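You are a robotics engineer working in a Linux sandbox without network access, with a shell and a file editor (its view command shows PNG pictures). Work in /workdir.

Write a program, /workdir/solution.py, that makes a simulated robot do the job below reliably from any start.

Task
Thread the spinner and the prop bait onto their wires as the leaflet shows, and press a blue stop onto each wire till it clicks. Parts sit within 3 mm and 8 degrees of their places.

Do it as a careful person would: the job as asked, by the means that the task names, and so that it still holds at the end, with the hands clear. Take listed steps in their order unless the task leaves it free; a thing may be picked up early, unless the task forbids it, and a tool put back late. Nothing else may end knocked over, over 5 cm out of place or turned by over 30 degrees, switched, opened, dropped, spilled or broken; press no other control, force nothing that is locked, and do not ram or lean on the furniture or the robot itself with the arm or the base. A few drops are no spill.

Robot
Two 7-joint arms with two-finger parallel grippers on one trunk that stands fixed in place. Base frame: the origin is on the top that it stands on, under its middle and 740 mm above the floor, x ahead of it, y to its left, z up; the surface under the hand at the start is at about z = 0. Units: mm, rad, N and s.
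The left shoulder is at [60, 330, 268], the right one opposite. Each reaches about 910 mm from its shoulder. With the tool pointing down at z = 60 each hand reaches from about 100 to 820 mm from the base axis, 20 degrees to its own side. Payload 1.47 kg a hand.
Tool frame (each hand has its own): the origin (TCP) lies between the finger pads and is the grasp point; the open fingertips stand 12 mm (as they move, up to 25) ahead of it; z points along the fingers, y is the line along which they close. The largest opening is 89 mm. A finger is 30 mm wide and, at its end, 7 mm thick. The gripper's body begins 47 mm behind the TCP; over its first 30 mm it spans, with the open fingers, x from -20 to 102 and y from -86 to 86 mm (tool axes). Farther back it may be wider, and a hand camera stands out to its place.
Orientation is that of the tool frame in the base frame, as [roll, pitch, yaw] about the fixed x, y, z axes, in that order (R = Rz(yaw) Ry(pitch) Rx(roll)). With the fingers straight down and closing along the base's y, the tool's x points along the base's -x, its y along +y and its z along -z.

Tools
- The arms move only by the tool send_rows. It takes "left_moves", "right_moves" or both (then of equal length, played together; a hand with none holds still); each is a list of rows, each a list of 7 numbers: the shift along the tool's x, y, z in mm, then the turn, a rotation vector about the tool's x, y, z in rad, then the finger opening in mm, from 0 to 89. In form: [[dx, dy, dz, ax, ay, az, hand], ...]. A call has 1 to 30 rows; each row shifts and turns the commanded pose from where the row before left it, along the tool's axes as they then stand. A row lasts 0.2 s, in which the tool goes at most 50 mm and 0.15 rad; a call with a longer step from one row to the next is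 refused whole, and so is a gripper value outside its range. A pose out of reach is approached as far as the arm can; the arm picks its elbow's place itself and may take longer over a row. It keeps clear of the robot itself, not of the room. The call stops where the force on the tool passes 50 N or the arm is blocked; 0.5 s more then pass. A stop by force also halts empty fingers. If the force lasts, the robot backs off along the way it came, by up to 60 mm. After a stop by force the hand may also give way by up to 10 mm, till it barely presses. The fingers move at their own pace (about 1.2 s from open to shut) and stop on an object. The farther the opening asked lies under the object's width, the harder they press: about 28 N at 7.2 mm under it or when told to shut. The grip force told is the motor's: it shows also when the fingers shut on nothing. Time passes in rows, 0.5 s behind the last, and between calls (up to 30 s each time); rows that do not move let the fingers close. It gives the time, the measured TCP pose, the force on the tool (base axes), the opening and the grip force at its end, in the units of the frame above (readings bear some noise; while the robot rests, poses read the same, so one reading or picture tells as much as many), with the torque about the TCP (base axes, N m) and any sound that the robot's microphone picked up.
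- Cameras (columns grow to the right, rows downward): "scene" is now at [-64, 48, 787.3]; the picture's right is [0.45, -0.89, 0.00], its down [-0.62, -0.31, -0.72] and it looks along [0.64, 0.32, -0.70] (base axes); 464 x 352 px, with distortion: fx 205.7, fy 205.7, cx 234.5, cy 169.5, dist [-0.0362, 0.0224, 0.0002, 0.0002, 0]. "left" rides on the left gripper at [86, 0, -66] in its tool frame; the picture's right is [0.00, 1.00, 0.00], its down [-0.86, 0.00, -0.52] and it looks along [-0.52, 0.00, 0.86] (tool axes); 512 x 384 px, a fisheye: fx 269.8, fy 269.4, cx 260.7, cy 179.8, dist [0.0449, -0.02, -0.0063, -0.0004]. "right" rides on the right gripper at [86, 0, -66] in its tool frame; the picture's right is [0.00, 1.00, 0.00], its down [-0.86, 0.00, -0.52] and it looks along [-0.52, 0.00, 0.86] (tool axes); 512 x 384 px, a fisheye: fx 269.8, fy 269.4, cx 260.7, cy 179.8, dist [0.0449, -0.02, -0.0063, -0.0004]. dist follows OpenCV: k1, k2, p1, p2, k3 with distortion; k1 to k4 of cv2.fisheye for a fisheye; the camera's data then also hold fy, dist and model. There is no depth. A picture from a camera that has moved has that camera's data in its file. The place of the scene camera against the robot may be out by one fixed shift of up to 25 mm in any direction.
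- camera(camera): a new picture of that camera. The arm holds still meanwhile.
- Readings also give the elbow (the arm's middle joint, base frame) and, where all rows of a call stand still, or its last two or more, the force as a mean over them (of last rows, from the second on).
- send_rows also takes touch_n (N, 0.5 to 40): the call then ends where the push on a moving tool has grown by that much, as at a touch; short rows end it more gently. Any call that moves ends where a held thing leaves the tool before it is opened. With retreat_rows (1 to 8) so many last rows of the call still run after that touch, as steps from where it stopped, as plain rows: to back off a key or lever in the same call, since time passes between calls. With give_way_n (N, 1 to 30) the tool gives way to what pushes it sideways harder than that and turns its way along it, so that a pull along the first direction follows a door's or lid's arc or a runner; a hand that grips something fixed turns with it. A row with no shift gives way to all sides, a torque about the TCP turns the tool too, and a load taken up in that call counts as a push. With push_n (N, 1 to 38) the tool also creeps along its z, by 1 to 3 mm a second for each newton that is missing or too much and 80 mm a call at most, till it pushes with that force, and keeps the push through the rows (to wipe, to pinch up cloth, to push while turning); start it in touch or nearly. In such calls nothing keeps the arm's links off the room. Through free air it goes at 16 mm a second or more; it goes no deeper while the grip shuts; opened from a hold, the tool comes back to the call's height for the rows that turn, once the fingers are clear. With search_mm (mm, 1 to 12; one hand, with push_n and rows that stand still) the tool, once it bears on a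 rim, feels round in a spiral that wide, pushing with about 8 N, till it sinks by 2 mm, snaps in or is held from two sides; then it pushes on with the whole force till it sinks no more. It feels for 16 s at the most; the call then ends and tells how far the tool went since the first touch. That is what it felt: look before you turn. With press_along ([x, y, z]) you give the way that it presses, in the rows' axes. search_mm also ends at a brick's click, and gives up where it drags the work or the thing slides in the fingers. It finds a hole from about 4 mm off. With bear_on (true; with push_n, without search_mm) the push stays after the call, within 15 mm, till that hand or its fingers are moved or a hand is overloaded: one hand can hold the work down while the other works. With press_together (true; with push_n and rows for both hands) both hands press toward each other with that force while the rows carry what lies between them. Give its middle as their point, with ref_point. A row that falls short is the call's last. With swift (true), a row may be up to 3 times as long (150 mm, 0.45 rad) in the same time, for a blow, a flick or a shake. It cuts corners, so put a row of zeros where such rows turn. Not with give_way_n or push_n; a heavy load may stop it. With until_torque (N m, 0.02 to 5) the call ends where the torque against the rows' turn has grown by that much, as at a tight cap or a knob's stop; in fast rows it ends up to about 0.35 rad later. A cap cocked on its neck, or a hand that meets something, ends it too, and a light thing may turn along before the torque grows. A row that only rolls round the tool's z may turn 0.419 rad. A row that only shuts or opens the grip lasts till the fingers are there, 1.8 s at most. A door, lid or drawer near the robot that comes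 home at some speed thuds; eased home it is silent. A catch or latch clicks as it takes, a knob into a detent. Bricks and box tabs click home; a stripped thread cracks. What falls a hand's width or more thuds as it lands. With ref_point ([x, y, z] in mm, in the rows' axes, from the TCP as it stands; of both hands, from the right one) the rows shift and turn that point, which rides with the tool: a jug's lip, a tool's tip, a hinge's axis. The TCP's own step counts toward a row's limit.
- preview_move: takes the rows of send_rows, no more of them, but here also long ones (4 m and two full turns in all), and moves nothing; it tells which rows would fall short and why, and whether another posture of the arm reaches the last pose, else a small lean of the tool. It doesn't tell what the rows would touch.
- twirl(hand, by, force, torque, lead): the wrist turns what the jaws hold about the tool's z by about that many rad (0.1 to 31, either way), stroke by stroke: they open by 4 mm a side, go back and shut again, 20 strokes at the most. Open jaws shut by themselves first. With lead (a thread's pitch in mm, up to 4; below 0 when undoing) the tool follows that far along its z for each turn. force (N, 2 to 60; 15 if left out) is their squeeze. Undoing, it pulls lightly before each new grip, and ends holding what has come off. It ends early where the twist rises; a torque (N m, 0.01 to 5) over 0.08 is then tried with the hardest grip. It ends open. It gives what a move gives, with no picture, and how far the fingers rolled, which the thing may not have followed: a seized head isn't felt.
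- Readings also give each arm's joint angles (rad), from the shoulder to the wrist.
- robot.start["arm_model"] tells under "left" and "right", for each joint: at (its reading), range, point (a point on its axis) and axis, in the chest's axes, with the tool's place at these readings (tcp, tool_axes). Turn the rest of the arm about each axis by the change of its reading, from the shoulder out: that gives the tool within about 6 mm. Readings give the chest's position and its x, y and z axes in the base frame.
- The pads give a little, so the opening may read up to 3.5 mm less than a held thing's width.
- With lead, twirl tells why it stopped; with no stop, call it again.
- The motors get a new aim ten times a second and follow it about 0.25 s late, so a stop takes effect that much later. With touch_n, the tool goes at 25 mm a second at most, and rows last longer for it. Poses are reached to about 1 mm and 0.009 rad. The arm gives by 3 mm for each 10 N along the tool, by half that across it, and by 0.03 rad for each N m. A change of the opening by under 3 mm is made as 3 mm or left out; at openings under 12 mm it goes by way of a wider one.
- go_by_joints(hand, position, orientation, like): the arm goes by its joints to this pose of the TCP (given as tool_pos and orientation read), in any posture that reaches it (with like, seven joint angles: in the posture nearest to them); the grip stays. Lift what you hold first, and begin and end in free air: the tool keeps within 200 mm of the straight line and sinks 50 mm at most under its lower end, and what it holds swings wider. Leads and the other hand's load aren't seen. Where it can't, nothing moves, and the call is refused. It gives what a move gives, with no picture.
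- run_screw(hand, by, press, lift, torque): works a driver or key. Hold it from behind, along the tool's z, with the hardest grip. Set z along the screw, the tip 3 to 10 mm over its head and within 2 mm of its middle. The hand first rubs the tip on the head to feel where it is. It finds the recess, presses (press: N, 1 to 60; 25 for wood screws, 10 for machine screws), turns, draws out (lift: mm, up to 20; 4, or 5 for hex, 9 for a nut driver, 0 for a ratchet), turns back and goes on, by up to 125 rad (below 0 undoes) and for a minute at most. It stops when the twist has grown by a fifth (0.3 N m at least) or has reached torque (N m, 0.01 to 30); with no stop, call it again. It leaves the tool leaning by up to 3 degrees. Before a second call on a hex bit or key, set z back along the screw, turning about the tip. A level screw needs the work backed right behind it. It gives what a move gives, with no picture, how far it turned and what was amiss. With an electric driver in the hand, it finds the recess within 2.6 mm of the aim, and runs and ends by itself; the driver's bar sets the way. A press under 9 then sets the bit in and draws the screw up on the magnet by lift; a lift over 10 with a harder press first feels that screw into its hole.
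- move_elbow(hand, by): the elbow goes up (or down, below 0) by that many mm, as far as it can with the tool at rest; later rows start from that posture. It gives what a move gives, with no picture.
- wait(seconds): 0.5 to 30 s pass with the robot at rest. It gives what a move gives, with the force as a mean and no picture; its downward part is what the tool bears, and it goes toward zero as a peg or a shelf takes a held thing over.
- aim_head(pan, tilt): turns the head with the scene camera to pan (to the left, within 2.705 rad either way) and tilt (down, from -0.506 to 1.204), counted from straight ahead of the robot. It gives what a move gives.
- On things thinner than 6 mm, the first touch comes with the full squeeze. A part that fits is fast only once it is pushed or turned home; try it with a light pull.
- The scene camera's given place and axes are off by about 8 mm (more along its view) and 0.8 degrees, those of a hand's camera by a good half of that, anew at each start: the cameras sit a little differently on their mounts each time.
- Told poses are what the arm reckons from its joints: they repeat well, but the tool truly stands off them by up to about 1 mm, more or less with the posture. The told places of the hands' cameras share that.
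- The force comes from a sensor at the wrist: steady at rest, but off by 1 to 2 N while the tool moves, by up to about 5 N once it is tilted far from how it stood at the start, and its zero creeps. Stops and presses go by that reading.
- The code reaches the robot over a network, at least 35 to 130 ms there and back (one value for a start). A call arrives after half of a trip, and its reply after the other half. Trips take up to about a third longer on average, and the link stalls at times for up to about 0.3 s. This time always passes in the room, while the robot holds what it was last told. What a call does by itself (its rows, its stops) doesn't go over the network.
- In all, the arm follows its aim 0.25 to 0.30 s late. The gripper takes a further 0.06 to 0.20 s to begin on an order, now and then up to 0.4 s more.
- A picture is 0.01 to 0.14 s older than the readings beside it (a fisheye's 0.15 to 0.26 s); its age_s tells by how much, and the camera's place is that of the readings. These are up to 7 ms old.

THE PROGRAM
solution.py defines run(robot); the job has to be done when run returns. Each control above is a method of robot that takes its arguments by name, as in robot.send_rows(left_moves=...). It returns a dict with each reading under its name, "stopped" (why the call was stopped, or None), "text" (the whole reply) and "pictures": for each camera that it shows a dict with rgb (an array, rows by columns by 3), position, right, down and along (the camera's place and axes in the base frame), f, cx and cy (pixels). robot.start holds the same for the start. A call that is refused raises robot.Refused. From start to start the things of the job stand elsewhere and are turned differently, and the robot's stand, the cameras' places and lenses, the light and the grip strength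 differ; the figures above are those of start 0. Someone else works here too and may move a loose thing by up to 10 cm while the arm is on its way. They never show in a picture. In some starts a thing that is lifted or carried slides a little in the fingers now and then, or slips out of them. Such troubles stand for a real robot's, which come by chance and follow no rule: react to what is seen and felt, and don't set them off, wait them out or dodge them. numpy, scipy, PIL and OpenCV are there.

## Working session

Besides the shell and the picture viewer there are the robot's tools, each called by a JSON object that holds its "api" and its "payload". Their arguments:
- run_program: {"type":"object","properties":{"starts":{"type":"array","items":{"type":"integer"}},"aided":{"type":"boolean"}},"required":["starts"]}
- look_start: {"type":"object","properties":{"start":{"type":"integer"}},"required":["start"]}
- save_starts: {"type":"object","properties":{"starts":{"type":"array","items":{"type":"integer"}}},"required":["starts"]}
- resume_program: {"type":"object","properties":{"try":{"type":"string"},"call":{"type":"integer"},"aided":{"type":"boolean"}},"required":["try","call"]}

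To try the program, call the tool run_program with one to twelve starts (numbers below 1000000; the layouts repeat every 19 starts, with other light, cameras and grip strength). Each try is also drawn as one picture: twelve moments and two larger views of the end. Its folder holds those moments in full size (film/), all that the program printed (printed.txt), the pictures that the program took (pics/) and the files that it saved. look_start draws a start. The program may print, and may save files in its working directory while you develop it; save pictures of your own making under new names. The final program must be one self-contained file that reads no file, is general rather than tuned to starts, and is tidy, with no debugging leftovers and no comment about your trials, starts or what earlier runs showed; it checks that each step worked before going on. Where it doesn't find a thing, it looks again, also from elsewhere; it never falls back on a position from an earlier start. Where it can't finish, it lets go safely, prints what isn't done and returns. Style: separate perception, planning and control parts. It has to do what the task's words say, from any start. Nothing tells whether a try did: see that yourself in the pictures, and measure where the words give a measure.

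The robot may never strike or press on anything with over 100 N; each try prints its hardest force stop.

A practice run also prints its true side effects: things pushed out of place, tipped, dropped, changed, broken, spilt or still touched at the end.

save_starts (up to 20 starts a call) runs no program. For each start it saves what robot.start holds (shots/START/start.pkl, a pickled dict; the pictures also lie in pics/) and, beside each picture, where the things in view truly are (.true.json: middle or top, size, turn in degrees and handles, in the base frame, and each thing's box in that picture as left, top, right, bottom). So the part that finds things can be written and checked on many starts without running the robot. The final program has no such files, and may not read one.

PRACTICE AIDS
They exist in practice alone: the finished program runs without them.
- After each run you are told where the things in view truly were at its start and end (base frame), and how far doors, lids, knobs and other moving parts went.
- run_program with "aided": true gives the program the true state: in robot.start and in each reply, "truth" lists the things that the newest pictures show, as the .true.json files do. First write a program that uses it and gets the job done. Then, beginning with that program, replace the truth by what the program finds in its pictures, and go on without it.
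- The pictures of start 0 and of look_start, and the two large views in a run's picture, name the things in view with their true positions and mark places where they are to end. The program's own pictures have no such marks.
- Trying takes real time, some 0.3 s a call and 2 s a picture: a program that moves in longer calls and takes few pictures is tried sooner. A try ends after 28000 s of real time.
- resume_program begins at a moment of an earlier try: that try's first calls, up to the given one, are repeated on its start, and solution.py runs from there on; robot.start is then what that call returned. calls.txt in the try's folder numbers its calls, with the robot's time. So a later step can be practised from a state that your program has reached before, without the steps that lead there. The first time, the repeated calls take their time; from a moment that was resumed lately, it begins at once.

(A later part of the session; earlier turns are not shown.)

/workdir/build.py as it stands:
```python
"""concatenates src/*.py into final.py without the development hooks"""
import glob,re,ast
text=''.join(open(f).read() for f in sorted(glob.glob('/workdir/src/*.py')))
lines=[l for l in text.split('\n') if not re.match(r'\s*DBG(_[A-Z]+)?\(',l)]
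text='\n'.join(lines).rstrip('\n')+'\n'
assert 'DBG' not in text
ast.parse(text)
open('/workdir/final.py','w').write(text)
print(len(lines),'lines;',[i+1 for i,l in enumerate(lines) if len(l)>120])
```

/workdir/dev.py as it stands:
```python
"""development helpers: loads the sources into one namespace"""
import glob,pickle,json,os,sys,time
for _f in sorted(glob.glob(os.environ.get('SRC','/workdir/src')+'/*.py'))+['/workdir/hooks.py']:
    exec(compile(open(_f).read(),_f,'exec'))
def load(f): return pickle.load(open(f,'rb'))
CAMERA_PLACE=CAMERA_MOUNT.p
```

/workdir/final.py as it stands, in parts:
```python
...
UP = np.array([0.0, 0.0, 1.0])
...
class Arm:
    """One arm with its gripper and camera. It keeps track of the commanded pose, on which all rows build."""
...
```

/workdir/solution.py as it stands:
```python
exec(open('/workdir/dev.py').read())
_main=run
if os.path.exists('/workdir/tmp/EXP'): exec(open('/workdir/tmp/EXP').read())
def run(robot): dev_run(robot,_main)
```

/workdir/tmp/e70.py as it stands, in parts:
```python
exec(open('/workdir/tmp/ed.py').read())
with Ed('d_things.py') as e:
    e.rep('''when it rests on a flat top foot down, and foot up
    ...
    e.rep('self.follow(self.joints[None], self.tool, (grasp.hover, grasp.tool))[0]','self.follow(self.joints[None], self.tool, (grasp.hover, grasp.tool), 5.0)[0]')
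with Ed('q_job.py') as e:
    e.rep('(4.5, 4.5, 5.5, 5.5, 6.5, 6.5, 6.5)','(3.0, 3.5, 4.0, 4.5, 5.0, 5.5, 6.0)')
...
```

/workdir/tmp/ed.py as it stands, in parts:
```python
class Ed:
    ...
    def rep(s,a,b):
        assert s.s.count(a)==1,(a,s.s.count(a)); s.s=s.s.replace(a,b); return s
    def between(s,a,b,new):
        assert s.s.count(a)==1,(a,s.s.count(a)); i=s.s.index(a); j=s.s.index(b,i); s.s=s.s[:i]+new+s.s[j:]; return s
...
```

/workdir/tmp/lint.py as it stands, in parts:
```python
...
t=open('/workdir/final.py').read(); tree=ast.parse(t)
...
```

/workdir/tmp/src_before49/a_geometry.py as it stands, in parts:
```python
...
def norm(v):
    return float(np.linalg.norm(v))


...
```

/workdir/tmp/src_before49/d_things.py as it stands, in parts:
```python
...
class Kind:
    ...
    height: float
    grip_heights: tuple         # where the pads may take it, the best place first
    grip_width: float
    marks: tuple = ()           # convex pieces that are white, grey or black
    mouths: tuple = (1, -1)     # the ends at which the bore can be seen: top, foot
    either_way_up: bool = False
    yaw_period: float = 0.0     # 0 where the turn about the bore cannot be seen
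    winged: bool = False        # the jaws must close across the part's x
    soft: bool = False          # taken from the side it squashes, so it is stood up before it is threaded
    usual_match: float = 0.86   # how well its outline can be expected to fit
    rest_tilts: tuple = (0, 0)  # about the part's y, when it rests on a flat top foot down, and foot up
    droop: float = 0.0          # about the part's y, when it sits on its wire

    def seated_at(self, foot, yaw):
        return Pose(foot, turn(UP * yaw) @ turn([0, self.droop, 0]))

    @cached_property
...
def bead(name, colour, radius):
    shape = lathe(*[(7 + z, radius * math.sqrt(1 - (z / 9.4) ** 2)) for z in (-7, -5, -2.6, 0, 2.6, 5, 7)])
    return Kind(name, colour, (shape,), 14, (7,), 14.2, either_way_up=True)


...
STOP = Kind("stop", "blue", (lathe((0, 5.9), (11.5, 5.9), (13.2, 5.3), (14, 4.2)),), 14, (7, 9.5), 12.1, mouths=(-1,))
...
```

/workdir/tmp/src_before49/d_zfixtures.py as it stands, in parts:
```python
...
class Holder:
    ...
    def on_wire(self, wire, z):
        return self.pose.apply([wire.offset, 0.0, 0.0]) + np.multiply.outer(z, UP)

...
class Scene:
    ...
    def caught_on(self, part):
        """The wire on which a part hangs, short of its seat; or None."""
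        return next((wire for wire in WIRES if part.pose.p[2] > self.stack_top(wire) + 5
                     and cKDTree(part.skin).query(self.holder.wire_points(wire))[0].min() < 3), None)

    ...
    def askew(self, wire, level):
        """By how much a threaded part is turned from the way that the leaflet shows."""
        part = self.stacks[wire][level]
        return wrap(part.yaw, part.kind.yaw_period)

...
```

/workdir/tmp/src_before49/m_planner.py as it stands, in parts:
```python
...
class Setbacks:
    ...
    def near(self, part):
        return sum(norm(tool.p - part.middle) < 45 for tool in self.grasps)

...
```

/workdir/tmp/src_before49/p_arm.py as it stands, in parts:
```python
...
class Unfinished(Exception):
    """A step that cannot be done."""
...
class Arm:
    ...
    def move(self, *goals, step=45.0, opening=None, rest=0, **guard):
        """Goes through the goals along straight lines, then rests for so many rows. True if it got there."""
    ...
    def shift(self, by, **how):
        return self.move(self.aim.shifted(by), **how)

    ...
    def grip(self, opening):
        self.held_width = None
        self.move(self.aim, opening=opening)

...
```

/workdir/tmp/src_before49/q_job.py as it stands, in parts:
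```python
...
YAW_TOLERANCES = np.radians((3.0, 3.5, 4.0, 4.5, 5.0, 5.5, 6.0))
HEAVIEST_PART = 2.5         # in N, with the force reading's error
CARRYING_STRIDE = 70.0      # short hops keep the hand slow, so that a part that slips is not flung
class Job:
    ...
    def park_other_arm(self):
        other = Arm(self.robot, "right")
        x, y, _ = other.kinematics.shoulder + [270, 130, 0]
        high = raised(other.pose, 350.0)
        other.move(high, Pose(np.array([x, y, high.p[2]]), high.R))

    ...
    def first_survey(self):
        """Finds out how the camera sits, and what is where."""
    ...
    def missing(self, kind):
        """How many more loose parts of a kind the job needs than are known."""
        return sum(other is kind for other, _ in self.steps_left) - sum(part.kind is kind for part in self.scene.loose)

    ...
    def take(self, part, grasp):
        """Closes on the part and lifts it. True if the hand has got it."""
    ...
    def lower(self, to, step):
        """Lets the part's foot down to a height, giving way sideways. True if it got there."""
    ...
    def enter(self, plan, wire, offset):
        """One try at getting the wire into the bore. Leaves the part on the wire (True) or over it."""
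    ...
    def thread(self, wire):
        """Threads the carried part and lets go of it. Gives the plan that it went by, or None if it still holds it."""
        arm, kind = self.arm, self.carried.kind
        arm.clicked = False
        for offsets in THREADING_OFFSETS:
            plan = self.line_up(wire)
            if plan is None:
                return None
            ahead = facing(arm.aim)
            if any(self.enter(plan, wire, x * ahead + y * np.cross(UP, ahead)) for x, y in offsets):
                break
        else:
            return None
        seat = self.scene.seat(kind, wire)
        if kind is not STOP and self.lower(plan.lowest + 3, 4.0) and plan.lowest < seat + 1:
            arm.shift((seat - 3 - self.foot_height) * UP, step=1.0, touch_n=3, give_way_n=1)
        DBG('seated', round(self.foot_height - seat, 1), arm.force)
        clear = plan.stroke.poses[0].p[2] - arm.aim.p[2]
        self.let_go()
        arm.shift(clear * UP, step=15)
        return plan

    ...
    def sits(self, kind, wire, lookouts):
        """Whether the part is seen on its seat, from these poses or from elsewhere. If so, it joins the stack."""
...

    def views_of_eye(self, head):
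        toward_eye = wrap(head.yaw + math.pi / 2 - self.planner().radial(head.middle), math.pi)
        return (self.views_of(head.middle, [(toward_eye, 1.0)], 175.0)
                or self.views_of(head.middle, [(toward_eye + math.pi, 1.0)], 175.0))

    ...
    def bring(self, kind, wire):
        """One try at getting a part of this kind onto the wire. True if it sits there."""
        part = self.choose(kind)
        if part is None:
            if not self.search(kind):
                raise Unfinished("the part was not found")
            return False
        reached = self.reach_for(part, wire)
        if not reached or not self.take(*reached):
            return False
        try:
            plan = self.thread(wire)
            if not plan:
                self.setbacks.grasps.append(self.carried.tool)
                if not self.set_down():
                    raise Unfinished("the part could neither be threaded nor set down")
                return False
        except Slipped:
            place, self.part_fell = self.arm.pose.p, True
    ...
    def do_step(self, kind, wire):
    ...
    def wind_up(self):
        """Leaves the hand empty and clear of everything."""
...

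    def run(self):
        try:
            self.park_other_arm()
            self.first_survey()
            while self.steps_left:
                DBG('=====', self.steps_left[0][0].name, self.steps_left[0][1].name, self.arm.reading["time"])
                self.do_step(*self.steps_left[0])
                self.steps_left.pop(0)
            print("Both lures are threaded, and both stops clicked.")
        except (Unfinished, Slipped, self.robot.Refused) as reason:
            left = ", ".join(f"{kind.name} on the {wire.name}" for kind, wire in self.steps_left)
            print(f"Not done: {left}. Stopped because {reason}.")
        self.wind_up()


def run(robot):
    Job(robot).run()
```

```bash
cd /workdir; cat > tmp/e90.py <<'EOF'
exec(open('/workdir/tmp/ed.py').read())
with Ed('d_things.py') as e:
    e.rep('''    soft: bool = False          # taken''','''    swivels: bool = False       # between the pads; cocked like that, it may jam on the wire
    soft: bool = False          # taken''')
    e.rep('14, (7,), 14.2, either_way_up=True)','14, (7,), 14.2, either_way_up=True, swivels=True)')
with Ed('q_job.py') as e:
    e.rep('''HEAVIEST_PART =''','''GREATEST_YAW = math.radians(8.0)
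HEAVIEST_PART =''')
    e.rep('''            if any(self.enter(plan, wire, x * ahead + y * np.cross(UP, ahead)) for x, y in offsets):
                break
        else:
            return None
        seat = self.scene.seat(kind, wire)
        if kind is not STOP and self.lower(plan.lowest + 3, 4.0) and plan.lowest < seat + 1:
''','''            tries = (x * ahead + y * np.cross(UP, ahead) for x, y in offsets)
            entry = next((offset for offset in tries if self.enter(plan, wire, offset)), None)
            if entry is not None:
                break
        else:
            return None
        seat = self.scene.seat(kind, wire)
        pushed = norm(((arm.pose @ self.carried.held).p - entry - self.scene.holder.on_wire(wire, 0))[:2])
        DBG('pushed', round(pushed, 1))
        if kind.swivels and pushed > 2.0:
            self.part_fell = True       # let go here, it rights itself and runs down the wire
        elif kind is not STOP and self.lower(plan.lowest + 3, 4.0) and plan.lowest < seat + 1:
''')
    e.rep('''    def views_of_eye(self, head):''','''    def slid_home(self, part, wire):
        """Whether a part that hung on its wire and could not be taken off sits now. A blocked wire ends the job."""
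        others = [other for other in self.scene.loose if not self.scene.caught_on(other)]
        if self.sits(part.kind, wire, ()):
            self.scene.loose = others
            return True
        if self.missing(part.kind) or self.setbacks.near(part) > 2:
            raise Unfinished("the part is jammed on its wire")
        return False

    def views_of_eye(self, head):''')
    e.rep('''        if not reached or not self.take(*reached):
            return False
''','''        if not reached or not self.take(*reached):
            return self.scene.caught_on(part) is wire and self.slid_home(part, wire)
''')
    e.between('''    def run(self):''','''def run(robot):''','''    def report(self):
        """Prints what is not done, if anything."""
        undone = [f"the {kind.name} on the {wire.name}" for kind, wire in self.steps_left]
        undone += [f"straightening the {part.kind.name} on the {wire.name}"
                   for wire, stack in (self.scene.stacks.items() if self.scene else ()) for level, part in enumerate(stack)
                   if part.kind.yaw_period and abs(self.scene.askew(wire, level)) > GREATEST_YAW]
        print("Not done: " + ", ".join(undone) + "." if undone else "Both lures are threaded, and both stops clicked.")

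    def run(self):
        try:
            self.park_other_arm()
            self.first_survey()
            while self.steps_left:
                DBG('=====', self.steps_left[0][0].name, self.steps_left[0][1].name, self.arm.reading["time"])
                self.do_step(*self.steps_left[0])
                self.steps_left.pop(0)
        except (Unfinished, Slipped, self.robot.Refused) as reason:
            print(f"Stopped because {reason}.")
        self.wind_up()
        self.report()


''')
EOF
python tmp/e90.py; python build.py; python tmp/lint.py; python tmp/calls.py 042_start31 120 131 | cut -c1-220
```

```text
3019 lines; [3000]
120 camera   t None 0 0 op None None  
121 send_rows (6, array([ 112.2,   -0. , -108.4]), 0.0)  t 208.4 [490.6 297.9 222.6] [-0.2 -0.4  0.1  2.6  1.2  0.6 -1.7] op 14.4 27.6  
122 send_rows (5, array([ 48.4, -51. ,  50.1]), 0.0)  t 210.1 [577.8 291.2 222.8] [-0.2 -0.1  0.2  2.4  1.2  0.6 -1.7] op 14.4 27.1  
123 send_rows (3, array([-5. ,  0. ,  4.9]), 0.0)  t 211.4 [576.9 290.8 215.4] [-0.2 -0.1  0.2  2.4  1.2  0.6 -1.8] op 14.4 27.8  
124 send_rows (3, array([ 0.5, -0.6,  1.1]), 0.0)  t 212.6 [578.5 290.6 215.2] [-0.2 -0.1  0.2  2.4  1.2  0.6 -1.8] op 14.4 28.0  
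125 send_rows (24, array([-16.6,  -0. ,  16.1]), 0.0) {'touch_n': 6, 'give_way_n': 1} t 218.1 [579.9 288.7 192.1] [-0.2 -0.   0.2  2.4  1.3  0.5 -1.9] op 14.4 27.8  
126 send_rows (2, array([0., 0., 0.]), 0.0)  t 219.2 [579.9 288.7 191.9] [-0.2 -0.   0.2  2.4  1.3  0.5 -1.9] op 14.4 28.0  
127 send_rows (5, array([0. , 2.4, 0. ]), 0.0)  t 220.8 [579.5 288.6 191.7] [-0.2 -0.   0.2  2.4  1.3  0.5 -1.9] op 14.4 28.0  
128 send_rows (3, array([-0. , -2.4, -0. ]), 0.0)  t 222.1 [579.8 288.6 191.7] [-0.2 -0.   0.2  2.4  1.3  0.5 -1.9] op 14.4 28.3  
129 send_rows (25, array([-71. ,  -0.1,  68.8]), 0.0) {'touch_n': 6, 'give_way_n': 1} t 223.9 [580.1 288.1 174.9] [-0.2  0.   0.2  2.4  1.4  0.5 -2. ] op 13.1 28.6 stopped in row 7 (left hand): the force on the tool chan
130 send_rows (30, array([-21.7,   0.1,  20.3]), 0.0) {'touch_n': 6, 'give_way_n': 1} t 225.4 [580.1 288.1 174.9] [-0.2  0.   0.2  2.4  1.4  0.5 -2. ] op 12.8 28.3 stopped in row 5 (left hand): the force on the tool chan
131 send_rows (1, array([0., 0., 0.]), 28.2)  t 226.6 [580.1 288.1 174.8] [-0.2  0.   0.2  2.4  1.4  0.5 -2. ] op 28.2 0.0  
```

```bash
cd /workdir; cat > tmp/e91.py <<'EOF'
exec(open('/workdir/tmp/ed.py').read())
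with Ed('q_job.py') as e:
    e.between('''        undone += [f"straightening''','''        print("Not done''','''        for wire in WIRES if self.scene else ():
            undone += [f"straightening the {part.kind.name} on the {wire.name}"
                       for level, part in enumerate(self.scene.stacks[wire])
                       if part.kind.yaw_period and abs(self.scene.askew(wire, level)) > GREATEST_YAW]
''')
EOF
python tmp/e91.py; python build.py; python tmp/lint.py
cat tmp/JAM > tmp/EXP; cat >> tmp/EXP <<'EOF'
def _main(robot):
    arm=Arm(robot,'left'); arm.asked_opening=0.0
    tb(arm,'before'); arm.grip(28.2); arm.move(rest=3); arm.shift(40*UP,step=15); tb(arm,'after')
    print([(t['name'],t['centre'],t['yaw']) for t in STATE['truth'] if 'prop' in t['name'] or 'holder' in t['name']])
EOF
```

```text
3020 lines; []
```

{"api": "resume_program", "payload": {"try": "042_start31", "call": 128, "aided": true}}

```text
start 31: the program ran to its end; ended at 226 s after 5 calls; force stops 0; side effects: none; picture: runs/049_start31/film.png
truly, at the start (base frame, mm): wire holder middle [619.0, 322.0, 88.0], turned -135.0 degrees; lure skirt middle [559.0, 503.0, 21.0], turned 50.0 degrees; bullet weight middle [759.0, 583.0, 14.0], turned -58.0 degrees; red bead middle [528.0, 428.0, 7.0], turned 173.0 degrees; spinner blade middle [547.0, 354.0, 6.0], turned 54.0 degrees; white bead middle [395.0, 169.0, 19.0], turned -61.0 degrees; lure propeller middle [395.0, 272.0, 26.0], turned -146.0 degrees; white bead middle [867.0, 425.0, 7.0], turned 25.0 degrees; striped lure body middle [340.0, 319.0, 36.0], turned 59.0 degrees; red bead middle [494.0, 543.0, 7.0], turned -154.0 degrees; lure head middle [640.0, 217.0, 13.0], turned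 175.0 degrees; lure propeller middle [429.0, 220.0, 26.0], turned -146.0 degrees; wire stop middle [751.0, 383.0, 19.0], turned -174.0 degrees; wire stop middle [327.0, 220.0, 6.0], turned -178.0 degrees; lure parts board middle [413.0, 245.0, 14.0], turned -146.0 degrees; blue t-shirt middle [241.0, 24.0, 30.0], its own corners (two of the hem, then the upper outer ends) [[345.0, 79.0, 3.0], [204.0, 67.0, 2.0], [205.0, 47.0, 14.0], [321.0, -2.0, 1.0]], the middle of its top edge [176.0, -1.0, 5.0], 19% lying open
truly, at the end (base frame, mm): wire holder middle [619.0, 322.0, 88.0], turned -135.0 degrees; lure skirt middle [654.0, 357.0, 61.0], turned 76.0 degrees; bullet weight middle [759.0, 583.0, 14.0], turned -58.0 degrees; red bead middle [528.0, 428.0, 7.0], turned 173.0 degrees; spinner blade middle [547.0, 354.0, 6.0], turned 54.0 degrees; white bead middle [583.0, 286.0, 59.0], turned -63.0 degrees; lure propeller middle [395.0, 272.0, 26.0], turned -146.0 degrees; white bead middle [867.0, 425.0, 7.0], turned 25.0 degrees; striped lure body middle [340.0, 319.0, 36.0], turned 59.0 degrees; red bead middle [494.0, 543.0, 7.0], turned -154.0 degrees; lure head middle [640.0, 217.0, 13.0], turned 175.0 degrees; lure propeller middle [583.0, 287.0, 46.0], turned -135.0 degrees; wire stop middle [751.0, 383.0, 19.0], turned -174.0 degrees; wire stop middle [327.0, 220.0, 6.0], turned -178.0 degrees; leaflet middle [777.0, 163.0, 133.0], turned -135.0 degrees; lure parts board middle [413.0, 245.0, 14.0], turned -146.0 degrees
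before tcp [579.9 288.6 191.7] F [ 1.3 -0.4  1.2] op 14.4 [([583.0, 286.0, 170.0], -25.0, 6)] [([619.0, 322.0, 88.0], -135.0, 0)]
after tcp [579.4 289.4 231.3] F [ 0.  -0.3  0.4] op 28.2 [([583.0, 286.0, 59.0], -63.0, 0)] [([619.0, 322.0, 88.0], -135.0, 0)]
[('wire holder', [619.0, 322.0, 88.0], -135.0), ('lure propeller', [395.0, 272.0, 26.0], -146.0), ('lure propeller', [583.0, 287.0, 46.0], -135.0)]
```

```bash
cd /workdir; rm -f tmp/EXP; cp solution.py tmp/solution_wrapper.py; python build.py; cp final.py solution.py; grep -n "DBG\|open(" solution.py | head; head -40 solution.py
```

```text
3020 lines; []
"""Threads a spinner and a prop bait onto the two wires of their holder and caps both wires.

The file has five parts: geometry, the models of the parts, perception, planning and control.
Lengths are in mm, angles in rad, forces in N; places are in the robot's base frame.
"""
import copy
import itertools
import math
from dataclasses import dataclass, field, replace
from functools import cached_property

import cv2
import numpy as np
from scipy import ndimage
from scipy.optimize import least_squares
from scipy.spatial import ConvexHull, Delaunay, cKDTree
from scipy.spatial.transform import Rotation

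# ======================================================================================
# Geometry
# ======================================================================================

UP = np.array([0.0, 0.0, 1.0])


def unit(v):
    v = np.asarray(v, float)
    return v / np.maximum(np.linalg.norm(v, axis=-1, keepdims=True), 1e-12)


def norm(v):
    return float(np.linalg.norm(v))


def wrap(angle, period=2 * math.pi):
    return (angle + period / 2) % period - period / 2


def heading(azimuth):
    return np.array([math.cos(azimuth), math.sin(azimuth), 0.0])
```

{"api": "run_program", "payload": {"starts": [100,101,102,103,104,105,106,107,108,109,110,111], "aided": false}}

```text
start 100: the program ran to its end; ended at 1250 s after 795 calls; force stops 0; side effects: none; picture: runs/050_start100/film.png
truly, at the start (base frame, mm): wire holder middle [590.0, 292.0, 88.0], turned -32.0 degrees; lure skirt middle [569.0, 438.0, 21.0], turned -130.0 degrees; bullet weight middle [541.0, 517.0, 14.0], turned 86.0 degrees; red bead middle [322.0, 199.0, 7.0], turned 114.0 degrees; spinner blade middle [750.0, 478.0, 18.0], turned -80.0 degrees; white bead middle [460.0, 334.0, 7.0], turned -92.0 degrees; lure propeller middle [415.0, 250.0, 26.0], turned -135.0 degrees; striped lure body middle [470.0, 383.0, 24.0], turned 38.0 degrees; red bead middle [736.0, 432.0, 24.0], turned -62.0 degrees; lure head middle [844.0, 425.0, 13.0], turned 56.0 degrees; lure propeller middle [460.0, 205.0, 26.0], turned -135.0 degrees; wire stop middle [638.0, 628.0, 19.0], turned -116.0 degrees; wire stop middle [476.0, 73.0, 7.0], turned -7.0 degrees; blue t-shirt middle [241.0, 24.0, 30.0], its own corners (two of the hem, then the upper outer ends) [[345.0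, 79.0, 3.0], [204.0, 67.0, 2.0], [205.0, 47.0, 14.0], [321.0, -2.0, 1.0]], the middle of its top edge [176.0, -1.0, 5.0], 19% lying open; lure parts board middle [438.0, 226.0, 14.0], turned -135.0 degrees; lure parts board middle [681.0, 519.0, 21.0], turned -129.0 degrees
truly, at the end (base frame, mm): wire holder middle [591.0, 292.0, 88.0], turned -32.0 degrees; lure skirt middle [548.0, 318.0, 61.0], turned -115.0 degrees; bullet weight middle [548.0, 318.0, 95.0], turned 69.0 degrees; red bead middle [548.0, 318.0, 116.0], turned 140.0 degrees; spinner blade middle [559.0, 311.0, 121.0], turned -32.0 degrees; white bead middle [548.0, 318.0, 144.0], turned -93.0 degrees; lure propeller middle [633.0, 265.0, 159.0], turned 149.0 degrees; white bead middle [633.0, 265.0, 59.0], turned -55.0 degrees; striped lure body middle [633.0, 266.0, 90.0], turned 3.0 degrees; red bead middle [633.0, 266.0, 121.0], turned -81.0 degrees; lure head middle [633.0, 266.0, 140.0], turned -37.0 degrees; lure propeller middle [633.0, 266.0, 46.0], turned 150.0 degrees; wire stop middle [633.0, 266.0, 176.0], turned -104.0 degrees; wire stop middle [548.0, 318.0, 162.0], turned 22.0 degrees; leaflet middle [777.0, 163.0, 133.0], turned -135.0 degrees; lure parts board middle [438.0, 226.0, 14.0], turned -135.0 degrees
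Both lures are threaded, and both stops clicked.

start 101: the program ran to its end; ended at 1426 s after 877 calls; force stops 0; side effects: none; picture: runs/050_start101/film.png
truly, at the start (base frame, mm): wire holder middle [607.0, 323.0, 88.0], turned -13.0 degrees; lure skirt middle [811.0, 375.0, 21.0], turned 62.0 degrees; bullet weight middle [653.0, 563.0, 26.0], turned -174.0 degrees; red bead middle [431.0, 317.0, 7.0], turned -160.0 degrees; spinner blade middle [520.0, 527.0, 6.0], turned 130.0 degrees; white bead middle [296.0, 228.0, 7.0], turned 52.0 degrees; lure propeller middle [417.0, 233.0, 26.0], turned -133.0 degrees; white bead middle [830.0, 502.0, 7.0], turned -95.0 degrees; striped lure body middle [527.0, 258.0, 11.0], turned -43.0 degrees; red bead middle [735.0, 531.0, 19.0], turned 63.0 degrees; lure head middle [599.0, 614.0, 13.0], turned -43.0 degrees; lure propeller middle [463.0, 189.0, 26.0], turned -133.0 degrees; wire stop middle [536.0, 241.0, 7.0], turned -21.0 degrees; wire stop middle [463.0, 460.0, 7.0], turned -117.0 degrees; lure parts board middle [441.0, 210.0, 14.0], turned -133.0 degrees; blue t-shirt middle [241.0, 24.0, 30.0], its own corners (two of the hem, then the upper outer ends) [[345.0, 79.0, 3.0], [204.0, 67.0, 2.0], [205.0, 47.0, 14.0], [321.0, -2.0, 1.0]], the middle of its top edge [176.0, -1.0, 5.0], 19% lying open
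truly, at the end (base frame, mm): wire holder middle [607.0, 323.0, 88.0], turned -13.0 degrees; lure skirt middle [559.0, 335.0, 61.0], turned 43.0 degrees; bullet weight middle [559.0, 335.0, 95.0], turned 155.0 degrees; red bead middle [656.0, 311.0, 121.0], turned 166.0 degrees; spinner blade middle [571.0, 331.0, 121.0], turned -13.0 degrees; white bead middle [656.0, 312.0, 59.0], turned 59.0 degrees; lure propeller middle [656.0, 312.0, 159.0], turned 167.0 degrees; white bead middle [558.0, 334.0, 144.0], turned -57.0 degrees; striped lure body middle [656.0, 312.0, 90.0], turned 11.0 degrees; red bead middle [558.0, 334.0, 116.0], turned 34.0 degrees; lure head middle [656.0, 312.0, 140.0], turned -11.0 degrees; lure propeller middle [656.0, 312.0, 46.0], turned 168.0 degrees; wire stop middle [558.0, 334.0, 162.0], turned 8.0 degrees; wire stop middle [656.0, 312.0, 176.0], turned -99.0 degrees; leaflet middle [777.0, 163.0, 133.0], turned -135.0 degrees; lure parts board middle [714.0, 502.0, 21.0], turned -135.0 degrees
Both lures are threaded, and both stops clicked.

start 102: the program ran to its end; ended at 1632 s after 998 calls; force stops 0; side effects: none; picture: runs/050_start102/film.png
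truly, at the start (base frame, mm): wire holder middle [644.0, 282.0, 88.0], turned -143.0 degrees; lure skirt middle [886.0, 525.0, 14.0], turned 127.0 degrees; bullet weight middle [673.0, 518.0, 26.0], turned 86.0 degrees; red bead middle [567.0, 358.0, 7.0], turned -68.0 degrees; spinner blade middle [620.0, 646.0, 6.0], turned 152.0 degrees; white bead middle [594.0, 437.0, 7.0], turned 144.0 degrees; lure propeller middle [382.0, 267.0, 26.0], turned -144.0 degrees; white bead middle [748.0, 650.0, 7.0], turned -2.0 degrees; striped lure body middle [505.0, 308.0, 24.0], turned -173.0 degrees; red bead middle [430.0, 458.0, 7.0], turned 166.0 degrees; lure head middle [749.0, 439.0, 25.0], turned -167.0 degrees; lure propeller middle [419.0, 216.0, 26.0], turned -144.0 degrees; wire stop middle [792.0, 491.0, 19.0], turned 33.0 degrees; wire stop middle [450.0, 363.0, 7.0], turned -172.0 degrees; lure parts board middle [402.0, 240.0, 14.0], turned -144.0 degrees; blue t-shirt middle [241.0, 24.0, 30.0], its own corners (two of the hem, then the upper outer ends) [[345.0, 79.0, 3.0], [204.0, 67.0, 2.0], [205.0, 47.0, 14.0], [321.0, -2.0, 1.0]], the middle of its top edge [176.0, -1.0, 5.0], 19% lying open
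truly, at the end (base frame, mm): wire holder middle [644.0, 282.0, 88.0], turned -143.0 degrees; lure skirt middle [684.0, 311.0, 61.0], turned 104.0 degrees; bullet weight middle [684.0, 312.0, 95.0], turned 79.0 degrees; red bead middle [684.0, 311.0, 116.0], turned -41.0 degrees; spinner blade middle [673.0, 304.0, 121.0], turned -144.0 degrees; white bead middle [604.0, 252.0, 59.0], turned 141.0 degrees; lure propeller middle [604.0, 252.0, 46.0], turned -144.0 degrees; white bead middle [683.0, 312.0, 144.0], turned 6.0 degrees; striped lure body middle [604.0, 252.0, 90.0], turned -168.0 degrees; red bead middle [604.0, 252.0, 121.0], turned 149.0 degrees; lure head middle [603.0, 251.0, 140.0], turned -142.0 degrees; lure propeller middle [604.0, 252.0, 159.0], turned 37.0 degrees; wire stop middle [603.0, 252.0, 176.0], turned 40.0 degrees; wire stop middle [684.0, 312.0, 162.0], turned -165.0 degrees; leaflet middle [777.0, 163.0, 133.0], turned -135.0 degrees; lure parts board middle [402.0, 240.0, 14.0], turned -144.0 degrees
Both lures are threaded, and both stops clicked.

start 103: the program ran to its end; ended at 966 s after 623 calls; force stops 0; side effects: none; picture: runs/050_start103/film.png
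truly, at the start (base frame, mm): wire holder middle [580.0, 369.0, 88.0], turned -135.0 degrees; lure skirt middle [551.0, 541.0, 21.0], turned -172.0 degrees; bullet weight middle [544.0, 448.0, 14.0], turned -77.0 degrees; red bead middle [477.0, 404.0, 7.0], turned -156.0 degrees; spinner blade middle [504.0, 453.0, 6.0], turned -39.0 degrees; white bead middle [587.0, 192.0, 7.0], turned -1.0 degrees; lure propeller middle [421.0, 222.0, 26.0], turned -133.0 degrees; white bead middle [687.0, 443.0, 19.0], turned -21.0 degrees; striped lure body middle [620.0, 275.0, 24.0], turned 164.0 degrees; red bead middle [674.0, 269.0, 7.0], turned 31.0 degrees; lure head middle [693.0, 662.0, 13.0], turned 163.0 degrees; lure propeller middle [467.0, 179.0, 26.0], turned -133.0 degrees; wire stop middle [680.0, 314.0, 7.0], turned 43.0 degrees; wire stop middle [367.0, 151.0, 7.0], turned -122.0 degrees; blue t-shirt middle [241.0, 24.0, 30.0], its own corners (two of the hem, then the upper outer ends) [[345.0, 79.0, 3.0], [204.0, 67.0, 2.0], [205.0, 47.0, 14.0], [321.0, -2.0, 1.0]], the middle of its top edge [176.0, -1.0, 5.0], 19% lying open; lure parts board middle [445.0, 199.0, 14.0], turned -133.0 degrees
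truly, at the end (base frame, mm): wire holder middle [580.0, 369.0, 88.0], turned -135.0 degrees; lure skirt middle [616.0, 404.0, 61.0], turned -137.0 degrees; bullet weight middle [616.0, 405.0, 95.0], turned -79.0 degrees; red bead middle [545.0, 334.0, 121.0], turned -170.0 degrees; spinner blade middle [606.0, 396.0, 121.0], turned -139.0 degrees; white bead middle [545.0, 334.0, 59.0], turned 33.0 degrees; lure propeller middle [546.0, 334.0, 159.0], turned -135.0 degrees; white bead middle [616.0, 405.0, 144.0], turned 8.0 degrees; striped lure body middle [545.0, 333.0, 90.0], turned 164.0 degrees; red bead middle [616.0, 405.0, 116.0], turned 41.0 degrees; lure head middle [545.0, 334.0, 140.0], turned -137.0 degrees; lure propeller middle [545.0, 334.0, 46.0], turned -133.0 degrees; wire stop middle [616.0, 405.0, 162.0], turned 43.0 degrees; wire stop middle [545.0, 334.0, 176.0], turned -106.0 degrees; lure parts board middle [445.0, 199.0, 14.0], turned -133.0 degrees; leaflet middle [752.0, 158.0, 133.0], turned -135.0 degrees
Both lures are threaded, and both stops clicked.

start 104: the program ran to its end; ended at 1109 s after 728 calls; force stops 0; side effects: none; picture: runs/050_start104/film.png
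truly, at the start (base frame, mm): wire holder middle [586.0, 325.0, 88.0], turned -13.0 degrees; lure skirt middle [770.0, 371.0, 21.0], turned 152.0 degrees; bullet weight middle [739.0, 461.0, 26.0], turned 86.0 degrees; red bead middle [351.0, 197.0, 7.0], turned -152.0 degrees; spinner blade middle [411.0, 379.0, 6.0], turned -168.0 degrees; white bead middle [503.0, 245.0, 19.0], turned -152.0 degrees; lure propeller middle [415.0, 250.0, 26.0], turned -135.0 degrees; white bead middle [809.0, 474.0, 19.0], turned 78.0 degrees; striped lure body middle [409.0, 143.0, 24.0], turned -167.0 degrees; red bead middle [769.0, 576.0, 7.0], turned 123.0 degrees; lure head middle [690.0, 682.0, 13.0], turned -109.0 degrees; lure propeller middle [460.0, 205.0, 26.0], turned -135.0 degrees; wire stop middle [618.0, 660.0, 7.0], turned -24.0 degrees; wire stop middle [284.0, 312.0, 7.0], turned 113.0 degrees; blue t-shirt middle [241.0, 24.0, 30.0], its own corners (two of the hem, then the upper outer ends) [[345.0, 79.0, 3.0], [204.0, 67.0, 2.0], [205.0, 47.0, 14.0], [321.0, -2.0, 1.0]], the middle of its top edge [176.0, -1.0, 5.0], 19% lying open; lure parts board middle [438.0, 226.0, 14.0], turned -135.0 degrees
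truly, at the end (base frame, mm): wire holder middle [586.0, 325.0, 88.0], turned -13.0 degrees; lure skirt middle [536.0, 336.0, 61.0], turned 155.0 degrees; bullet weight middle [537.0, 336.0, 95.0], turned 90.0 degrees; red bead middle [635.0, 314.0, 121.0], turned -75.0 degrees; spinner blade middle [550.0, 333.0, 121.0], turned -14.0 degrees; white bead middle [635.0, 314.0, 59.0], turned -171.0 degrees; lure propeller middle [635.0, 314.0, 159.0], turned 167.0 degrees; white bead middle [537.0, 336.0, 144.0], turned 86.0 degrees; striped lure body middle [634.0, 314.0, 90.0], turned -151.0 degrees; red bead middle [537.0, 336.0, 116.0], turned 129.0 degrees; lure head middle [635.0, 314.0, 140.0], turned 164.0 degrees; lure propeller middle [634.0, 314.0, 46.0], turned 167.0 degrees; wire stop middle [634.0, 314.0, 176.0], turned -35.0 degrees; wire stop middle [537.0, 336.0, 162.0], turned 115.0 degrees; leaflet middle [785.0, 187.0, 133.0], turned -136.0 degrees; lure parts board middle [698.0, 504.0, 21.0], turned -128.0 degrees
Both lures are threaded, and both stops clicked.

start 105: the program ran to its end; ended at 942 s after 615 calls; force stops 0; side effects: none; picture: runs/050_start105/film.png
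truly, at the start (base frame, mm): wire holder middle [632.0, 328.0, 88.0], turned -133.0 degrees; lure skirt middle [805.0, 376.0, 21.0], turned -56.0 degrees; bullet weight middle [521.0, 414.0, 14.0], turned -116.0 degrees; red bead middle [426.0, 437.0, 7.0], turned 173.0 degrees; spinner blade middle [672.0, 555.0, 18.0], turned -45.0 degrees; white bead middle [538.0, 358.0, 7.0], turned -121.0 degrees; lure propeller middle [419.0, 219.0, 26.0], turned -133.0 degrees; white bead middle [492.0, 487.0, 7.0], turned -152.0 degrees; striped lure body middle [600.0, 187.0, 24.0], turned 26.0 degrees; red bead middle [465.0, 388.0, 7.0], turned 157.0 degrees; lure head middle [564.0, 452.0, 13.0], turned -131.0 degrees; lure propeller middle [465.0, 175.0, 26.0], turned -133.0 degrees; wire stop middle [610.0, 493.0, 7.0], turned 11.0 degrees; wire stop middle [447.0, 328.0, 7.0], turned 166.0 degrees; blue t-shirt middle [241.0, 24.0, 30.0], its own corners (two of the hem, then the upper outer ends) [[345.0, 79.0, 3.0], [204.0, 67.0, 2.0], [205.0, 47.0, 14.0], [321.0, -2.0, 1.0]], the middle of its top edge [176.0, -1.0, 5.0], 19% lying open; lure parts board middle [443.0, 196.0, 14.0], turned -133.0 degrees
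truly, at the end (base frame, mm): wire holder middle [632.0, 328.0, 88.0], turned -133.0 degrees; lure skirt middle [666.0, 364.0, 61.0], turned -53.0 degrees; bullet weight middle [665.0, 365.0, 95.0], turned -138.0 degrees; red bead middle [598.0, 291.0, 121.0], turned 175.0 degrees; spinner blade middle [657.0, 355.0, 120.0], turned -134.0 degrees; white bead middle [598.0, 291.0, 59.0], turned -108.0 degrees; lure propeller middle [598.0, 291.0, 159.0], turned -132.0 degrees; white bead middle [666.0, 365.0, 144.0], turned -146.0 degrees; striped lure body middle [598.0, 291.0, 90.0], turned -49.0 degrees; red bead middle [666.0, 365.0, 116.0], turned 146.0 degrees; lure head middle [598.0, 292.0, 140.0], turned -134.0 degrees; lure propeller middle [598.0, 291.0, 46.0], turned -132.0 degrees; wire stop middle [666.0, 365.0, 162.0], turned 14.0 degrees; wire stop middle [598.0, 291.0, 176.0], turned 166.0 degrees; leaflet middle [777.0, 163.0, 133.0], turned -135.0 degrees; lure parts board middle [443.0, 196.0, 14.0], turned -133.0 degrees
Both lures are threaded, and both stops clicked.

start 106: the program ran to its end; ended at 1089 s after 665 calls; force stops 0; side effects: none; picture: runs/050_start106/film.png
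truly, at the start (base frame, mm): wire holder middle [569.0, 331.0, 88.0], turned 122.0 degrees; lure skirt middle [547.0, 525.0, 21.0], turned 112.0 degrees; bullet weight middle [695.0, 437.0, 26.0], turned -31.0 degrees; red bead middle [589.0, 443.0, 7.0], turned -161.0 degrees; spinner blade middle [670.0, 517.0, 18.0], turned -14.0 degrees; white bead middle [568.0, 150.0, 7.0], turned -31.0 degrees; lure propeller middle [399.0, 287.0, 26.0], turned -131.0 degrees; white bead middle [408.0, 453.0, 7.0], turned -89.0 degrees; striped lure body middle [622.0, 195.0, 24.0], turned 98.0 degrees; red bead middle [845.0, 405.0, 7.0], turned 84.0 degrees; lure head middle [480.0, 445.0, 13.0], turned -64.0 degrees; lure propeller middle [447.0, 246.0, 26.0], turned -131.0 degrees; wire stop middle [582.0, 614.0, 7.0], turned -117.0 degrees; wire stop middle [432.0, 125.0, 7.0], turned 62.0 degrees; blue t-shirt middle [241.0, 24.0, 30.0], its own corners (two of the hem, then the upper outer ends) [[345.0, 79.0, 3.0], [204.0, 67.0, 2.0], [205.0, 47.0, 14.0], [321.0, -2.0, 1.0]], the middle of its top edge [176.0, -1.0, 5.0], 19% lying open; lure parts board middle [424.0, 265.0, 14.0], turned -131.0 degrees
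truly, at the end (base frame, mm): wire holder middle [569.0, 331.0, 88.0], turned 122.0 degrees; lure skirt middle [596.0, 288.0, 61.0], turned 114.0 degrees; bullet weight middle [595.0, 289.0, 95.0], turned -22.0 degrees; red bead middle [595.0, 288.0, 116.0], turned -153.0 degrees; spinner blade middle [589.0, 300.0, 121.0], turned 121.0 degrees; white bead middle [543.0, 373.0, 59.0], turned -13.0 degrees; lure propeller middle [544.0, 373.0, 159.0], turned 122.0 degrees; white bead middle [595.0, 288.0, 144.0], turned -104.0 degrees; striped lure body middle [543.0, 373.0, 90.0], turned 114.0 degrees; red bead middle [543.0, 373.0, 121.0], turned 70.0 degrees; lure head middle [543.0, 374.0, 140.0], turned -60.0 degrees; lure propeller middle [544.0, 373.0, 46.0], turned 121.0 degrees; wire stop middle [596.0, 288.0, 162.0], turned -146.0 degrees; wire stop middle [543.0, 373.0, 176.0], turned 94.0 degrees; lure parts board middle [424.0, 265.0, 14.0], turned -131.0 degrees; lure parts board middle [707.0, 507.0, 21.0], turned -132.0 degrees
Both lures are threaded, and both stops clicked.

start 107: the program ran to its end; ended at 1295 s after 803 calls; force stops 0; side effects: none; picture: runs/050_start107/film.png
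truly, at the start (base frame, mm): wire holder middle [619.0, 322.0, 88.0], turned -135.0 degrees; lure skirt middle [559.0, 503.0, 21.0], turned 50.0 degrees; bullet weight middle [759.0, 583.0, 14.0], turned -58.0 degrees; red bead middle [528.0, 428.0, 7.0], turned 173.0 degrees; spinner blade middle [547.0, 354.0, 6.0], turned 54.0 degrees; white bead middle [395.0, 169.0, 19.0], turned -61.0 degrees; lure propeller middle [395.0, 272.0, 26.0], turned -146.0 degrees; striped lure body middle [340.0, 319.0, 36.0], turned 59.0 degrees; red bead middle [494.0, 543.0, 7.0], turned -154.0 degrees; lure head middle [640.0, 217.0, 13.0], turned 175.0 degrees; lure propeller middle [429.0, 220.0, 26.0], turned -146.0 degrees; wire stop middle [751.0, 383.0, 19.0], turned -174.0 degrees; wire stop middle [327.0, 220.0, 6.0], turned -178.0 degrees; blue t-shirt middle [241.0, 24.0, 30.0], its own corners (two of the hem, then the upper outer ends) [[345.0, 79.0, 3.0], [204.0, 67.0, 2.0], [205.0, 47.0, 14.0], [321.0, -2.0, 1.0]], the middle of its top edge [176.0, -1.0, 5.0], 19% lying open; lure parts board middle [413.0, 245.0, 14.0], turned -146.0 degrees; lure parts board middle [716.0, 490.0, 21.0], turned -132.0 degrees
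truly, at the end (base frame, mm): wire holder middle [619.0, 322.0, 88.0], turned -135.0 degrees; lure skirt middle [654.0, 357.0, 61.0], turned 73.0 degrees; bullet weight middle [654.0, 357.0, 95.0], turned -85.0 degrees; red bead middle [584.0, 286.0, 121.0], turned 173.0 degrees; spinner blade middle [645.0, 347.0, 121.0], turned -132.0 degrees; white bead middle [584.0, 286.0, 59.0], turned -85.0 degrees; lure propeller middle [584.0, 287.0, 159.0], turned -136.0 degrees; white bead middle [654.0, 357.0, 144.0], turned 103.0 degrees; striped lure body middle [583.0, 286.0, 90.0], turned 81.0 degrees; red bead middle [654.0, 357.0, 116.0], turned -153.0 degrees; lure head middle [583.0, 286.0, 140.0], turned -135.0 degrees; lure propeller middle [584.0, 286.0, 46.0], turned -136.0 degrees; wire stop middle [654.0, 357.0, 162.0], turned -174.0 degrees; wire stop middle [583.0, 286.0, 176.0], turned -91.0 degrees; leaflet middle [777.0, 163.0, 133.0], turned -135.0 degrees; lure parts board middle [413.0, 245.0, 14.0], turned -146.0 degrees
Both lures are threaded, and both stops clicked.

start 108: the program ran to its end; ended at 955 s after 612 calls; force stops 0; side effects: none; picture: runs/050_start108/film.png
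truly, at the start (base frame, mm): wire holder middle [618.0, 332.0, 88.0], turned -146.0 degrees; lure skirt middle [585.0, 483.0, 21.0], turned -93.0 degrees; bullet weight middle [629.0, 614.0, 14.0], turned 135.0 degrees; red bead middle [515.0, 72.0, 7.0], turned 33.0 degrees; spinner blade middle [530.0, 529.0, 6.0], turned 85.0 degrees; white bead middle [501.0, 361.0, 7.0], turned 47.0 degrees; lure propeller middle [390.0, 254.0, 26.0], turned -125.0 degrees; white bead middle [671.0, 232.0, 7.0], turned 66.0 degrees; striped lure body middle [369.0, 337.0, 36.0], turned 54.0 degrees; red bead middle [438.0, 408.0, 7.0], turned 64.0 degrees; lure head middle [837.0, 415.0, 13.0], turned 47.0 degrees; lure propeller middle [441.0, 219.0, 26.0], turned -125.0 degrees; wire stop middle [537.0, 373.0, 7.0], turned 155.0 degrees; wire stop middle [413.0, 308.0, 19.0], turned 169.0 degrees; blue t-shirt middle [241.0, 24.0, 30.0], its own corners (two of the hem, then the upper outer ends) [[345.0, 79.0, 3.0], [204.0, 67.0, 2.0], [205.0, 47.0, 14.0], [321.0, -2.0, 1.0]], the middle of its top edge [176.0, -1.0, 5.0], 19% lying open; lure parts board middle [417.0, 236.0, 14.0], turned -125.0 degrees
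truly, at the end (base frame, mm): wire holder middle [618.0, 332.0, 88.0], turned -146.0 degrees; lure skirt middle [659.0, 360.0, 61.0], turned -126.0 degrees; bullet weight middle [659.0, 360.0, 95.0], turned 151.0 degrees; red bead middle [660.0, 360.0, 116.0], turned 33.0 degrees; spinner blade middle [648.0, 352.0, 121.0], turned -147.0 degrees; white bead middle [659.0, 360.0, 144.0], turned 21.0 degrees; lure propeller middle [577.0, 304.0, 159.0], turned -146.0 degrees; white bead middle [577.0, 303.0, 59.0], turned 85.0 degrees; striped lure body middle [577.0, 303.0, 90.0], turned 43.0 degrees; red bead middle [577.0, 304.0, 121.0], turned 69.0 degrees; lure head middle [577.0, 303.0, 140.0], turned 35.0 degrees; lure propeller middle [577.0, 303.0, 46.0], turned -146.0 degrees; wire stop middle [660.0, 360.0, 162.0], turned -170.0 degrees; wire stop middle [577.0, 303.0, 176.0], turned 174.0 degrees; leaflet middle [777.0, 163.0, 133.0], turned -135.0 degrees; lure parts board middle [417.0, 236.0, 14.0], turned -125.0 degrees
Both lures are threaded, and both stops clicked.

start 109: the program ran to its end; ended at 965 s after 631 calls; force stops 0; side effects: none; picture: runs/050_start109/film.png
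truly, at the start (base frame, mm): wire holder middle [627.0, 329.0, 88.0], turned -126.0 degrees; lure skirt middle [553.0, 493.0, 21.0], turned -139.0 degrees; bullet weight middle [659.0, 544.0, 26.0], turned -75.0 degrees; red bead middle [598.0, 482.0, 7.0], turned -124.0 degrees; spinner blade middle [558.0, 402.0, 6.0], turned -72.0 degrees; white bead middle [450.0, 48.0, 7.0], turned 30.0 degrees; lure propeller middle [415.0, 234.0, 26.0], turned -141.0 degrees; white bead middle [631.0, 208.0, 7.0], turned -38.0 degrees; striped lure body middle [308.0, 303.0, 24.0], turned 141.0 degrees; red bead middle [492.0, 297.0, 7.0], turned 129.0 degrees; lure head middle [798.0, 370.0, 13.0], turned 33.0 degrees; lure propeller middle [455.0, 185.0, 26.0], turned -141.0 degrees; wire stop middle [767.0, 501.0, 19.0], turned -114.0 degrees; wire stop middle [498.0, 370.0, 7.0], turned 53.0 degrees; lure parts board middle [436.0, 208.0, 14.0], turned -141.0 degrees; blue t-shirt middle [241.0, 24.0, 30.0], its own corners (two of the hem, then the upper outer ends) [[345.0, 79.0, 3.0], [204.0, 67.0, 2.0], [205.0, 47.0, 14.0], [321.0, -2.0, 1.0]], the middle of its top edge [176.0, -1.0, 5.0], 19% lying open
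truly, at the end (base frame, mm): wire holder middle [627.0, 329.0, 88.0], turned -126.0 degrees; lure skirt middle [657.0, 370.0, 61.0], turned -177.0 degrees; bullet weight middle [657.0, 370.0, 95.0], turned -99.0 degrees; red bead middle [657.0, 369.0, 116.0], turned -125.0 degrees; spinner blade middle [649.0, 359.0, 121.0], turned -127.0 degrees; white bead middle [657.0, 370.0, 144.0], turned 90.0 degrees; lure propeller middle [597.0, 289.0, 159.0], turned 53.0 degrees; white bead middle [598.0, 289.0, 59.0], turned -35.0 degrees; striped lure body middle [598.0, 290.0, 90.0], turned 135.0 degrees; red bead middle [598.0, 289.0, 121.0], turned 137.0 degrees; lure head middle [598.0, 290.0, 140.0], turned 56.0 degrees; lure propeller middle [598.0, 289.0, 46.0], turned -128.0 degrees; wire stop middle [598.0, 289.0, 176.0], turned -119.0 degrees; wire stop middle [657.0, 370.0, 162.0], turned 62.0 degrees; leaflet middle [777.0, 163.0, 133.0], turned -135.0 degrees; lure parts board middle [436.0, 208.0, 14.0], turned -141.0 degrees
Both lures are threaded, and both stops clicked.

start 110: the program ran to its end; ended at 1005 s after 615 calls; force stops 0; side effects: none; picture: runs/050_start110/film.png
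truly, at the start (base frame, mm): wire holder middle [641.0, 393.0, 88.0], turned 135.0 degrees; lure skirt middle [833.0, 400.0, 21.0], turned -67.0 degrees; bullet weight middle [547.0, 394.0, 14.0], turned -106.0 degrees; red bead middle [395.0, 147.0, 7.0], turned 102.0 degrees; spinner blade middle [521.0, 539.0, 6.0], turned 78.0 degrees; white bead middle [564.0, 356.0, 7.0], turned -99.0 degrees; lure propeller middle [443.0, 250.0, 26.0], turned -140.0 degrees; white bead middle [661.0, 283.0, 7.0], turned 11.0 degrees; striped lure body middle [537.0, 225.0, 36.0], turned -42.0 degrees; red bead middle [827.0, 555.0, 7.0], turned 97.0 degrees; lure head middle [867.0, 448.0, 13.0], turned -71.0 degrees; lure propeller middle [484.0, 202.0, 26.0], turned -140.0 degrees; wire stop middle [511.0, 336.0, 7.0], turned -153.0 degrees; wire stop middle [456.0, 397.0, 7.0], turned -22.0 degrees; lure parts board middle [464.0, 225.0, 14.0], turned -140.0 degrees; blue t-shirt middle [241.0, 24.0, 30.0], its own corners (two of the hem, then the upper outer ends) [[345.0, 79.0, 3.0], [204.0, 67.0, 2.0], [205.0, 47.0, 14.0], [321.0, -2.0, 1.0]], the middle of its top edge [176.0, -1.0, 5.0], 19% lying open
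truly, at the end (base frame, mm): wire holder middle [641.0, 393.0, 88.0], turned 135.0 degrees; lure skirt middle [676.0, 358.0, 61.0], turned -84.0 degrees; bullet weight middle [677.0, 358.0, 95.0], turned -81.0 degrees; red bead middle [677.0, 357.0, 116.0], turned 84.0 degrees; spinner blade middle [667.0, 367.0, 120.0], turned 136.0 degrees; white bead middle [676.0, 358.0, 144.0], turned -131.0 degrees; lure propeller middle [605.0, 428.0, 159.0], turned 135.0 degrees; white bead middle [605.0, 428.0, 59.0], turned -13.0 degrees; striped lure body middle [605.0, 428.0, 90.0], turned -12.0 degrees; red bead middle [605.0, 429.0, 121.0], turned 67.0 degrees; lure head middle [605.0, 428.0, 140.0], turned -45.0 degrees; lure propeller middle [605.0, 428.0, 46.0], turned 136.0 degrees; wire stop middle [676.0, 358.0, 162.0], turned -137.0 degrees; wire stop middle [605.0, 428.0, 176.0], turned 10.0 degrees; lure parts board middle [714.0, 502.0, 21.0], turned -135.0 degrees; leaflet middle [777.0, 163.0, 133.0], turned -135.0 degrees
Both lures are threaded, and both stops clicked.

start 111: the program ran to its end; ended at 2107 s after 783 calls; force stops 0; side effects: none; picture: runs/050_start111/film.png
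truly, at the start (base frame, mm): wire holder middle [602.0, 399.0, 88.0], turned 125.0 degrees; lure skirt middle [750.0, 648.0, 21.0], turned 109.0 degrees; bullet weight middle [707.0, 619.0, 14.0], turned 135.0 degrees; red bead middle [469.0, 486.0, 7.0], turned -36.0 degrees; spinner blade middle [588.0, 615.0, 6.0], turned 33.0 degrees; white bead middle [313.0, 201.0, 7.0], turned -125.0 degrees; lure propeller middle [406.0, 270.0, 26.0], turned -144.0 degrees; white bead middle [803.0, 389.0, 7.0], turned 18.0 degrees; striped lure body middle [618.0, 192.0, 24.0], turned -158.0 degrees; red bead middle [496.0, 469.0, 7.0], turned 110.0 degrees; lure head middle [760.0, 582.0, 13.0], turned -62.0 degrees; lure propeller middle [443.0, 219.0, 26.0], turned -144.0 degrees; wire stop middle [346.0, 392.0, 7.0], turned -45.0 degrees; blue t-shirt middle [241.0, 24.0, 30.0], its own corners (two of the hem, then the upper outer ends) [[345.0, 79.0, 3.0], [204.0, 67.0, 2.0], [205.0, 47.0, 14.0], [321.0, -2.0, 1.0]], the middle of its top edge [176.0, -1.0, 5.0], 19% lying open; lure parts board middle [426.0, 243.0, 14.0], turned -144.0 degrees; leaflet middle [777.0, 163.0, 133.0], turned -135.0 degrees
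truly, at the end (base frame, mm): wire holder middle [602.0, 399.0, 88.0], turned 125.0 degrees; lure skirt middle [630.0, 357.0, 61.0], turned 114.0 degrees; bullet weight middle [631.0, 358.0, 95.0], turned 125.0 degrees; red bead middle [574.0, 440.0, 121.0], turned -82.0 degrees; spinner blade middle [624.0, 369.0, 121.0], turned 121.0 degrees; white bead middle [630.0, 358.0, 144.0], turned -100.0 degrees; lure propeller middle [573.0, 439.0, 159.0], turned 125.0 degrees; white bead middle [574.0, 440.0, 59.0], turned 50.0 degrees; striped lure body middle [573.0, 440.0, 90.0], turned -123.0 degrees; red bead middle [630.0, 358.0, 116.0], turned 100.0 degrees; lure head middle [573.0, 440.0, 140.0], turned -55.0 degrees; lure propeller middle [574.0, 440.0, 46.0], turned 125.0 degrees; wire stop middle [631.0, 358.0, 162.0], turned -158.0 degrees; wire stop middle [346.0, 392.0, 7.0], turned -45.0 degrees; lure parts board middle [426.0, 243.0, 14.0], turned -144.0 degrees; blue t-shirt middle [241.0, 24.0, 30.0], its own corners (two of the hem, then the upper outer ends) [[345.0, 79.0, 3.0], [204.0, 67.0, 2.0], [205.0, 47.0, 14.0], [321.0, -2.0, 1.0]], the middle of its top edge [176.0, -1.0, 5.0], 19% lying open
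Stopped because the part could not be brought onto its wire.
Not done: the stop on the prop bait.
```

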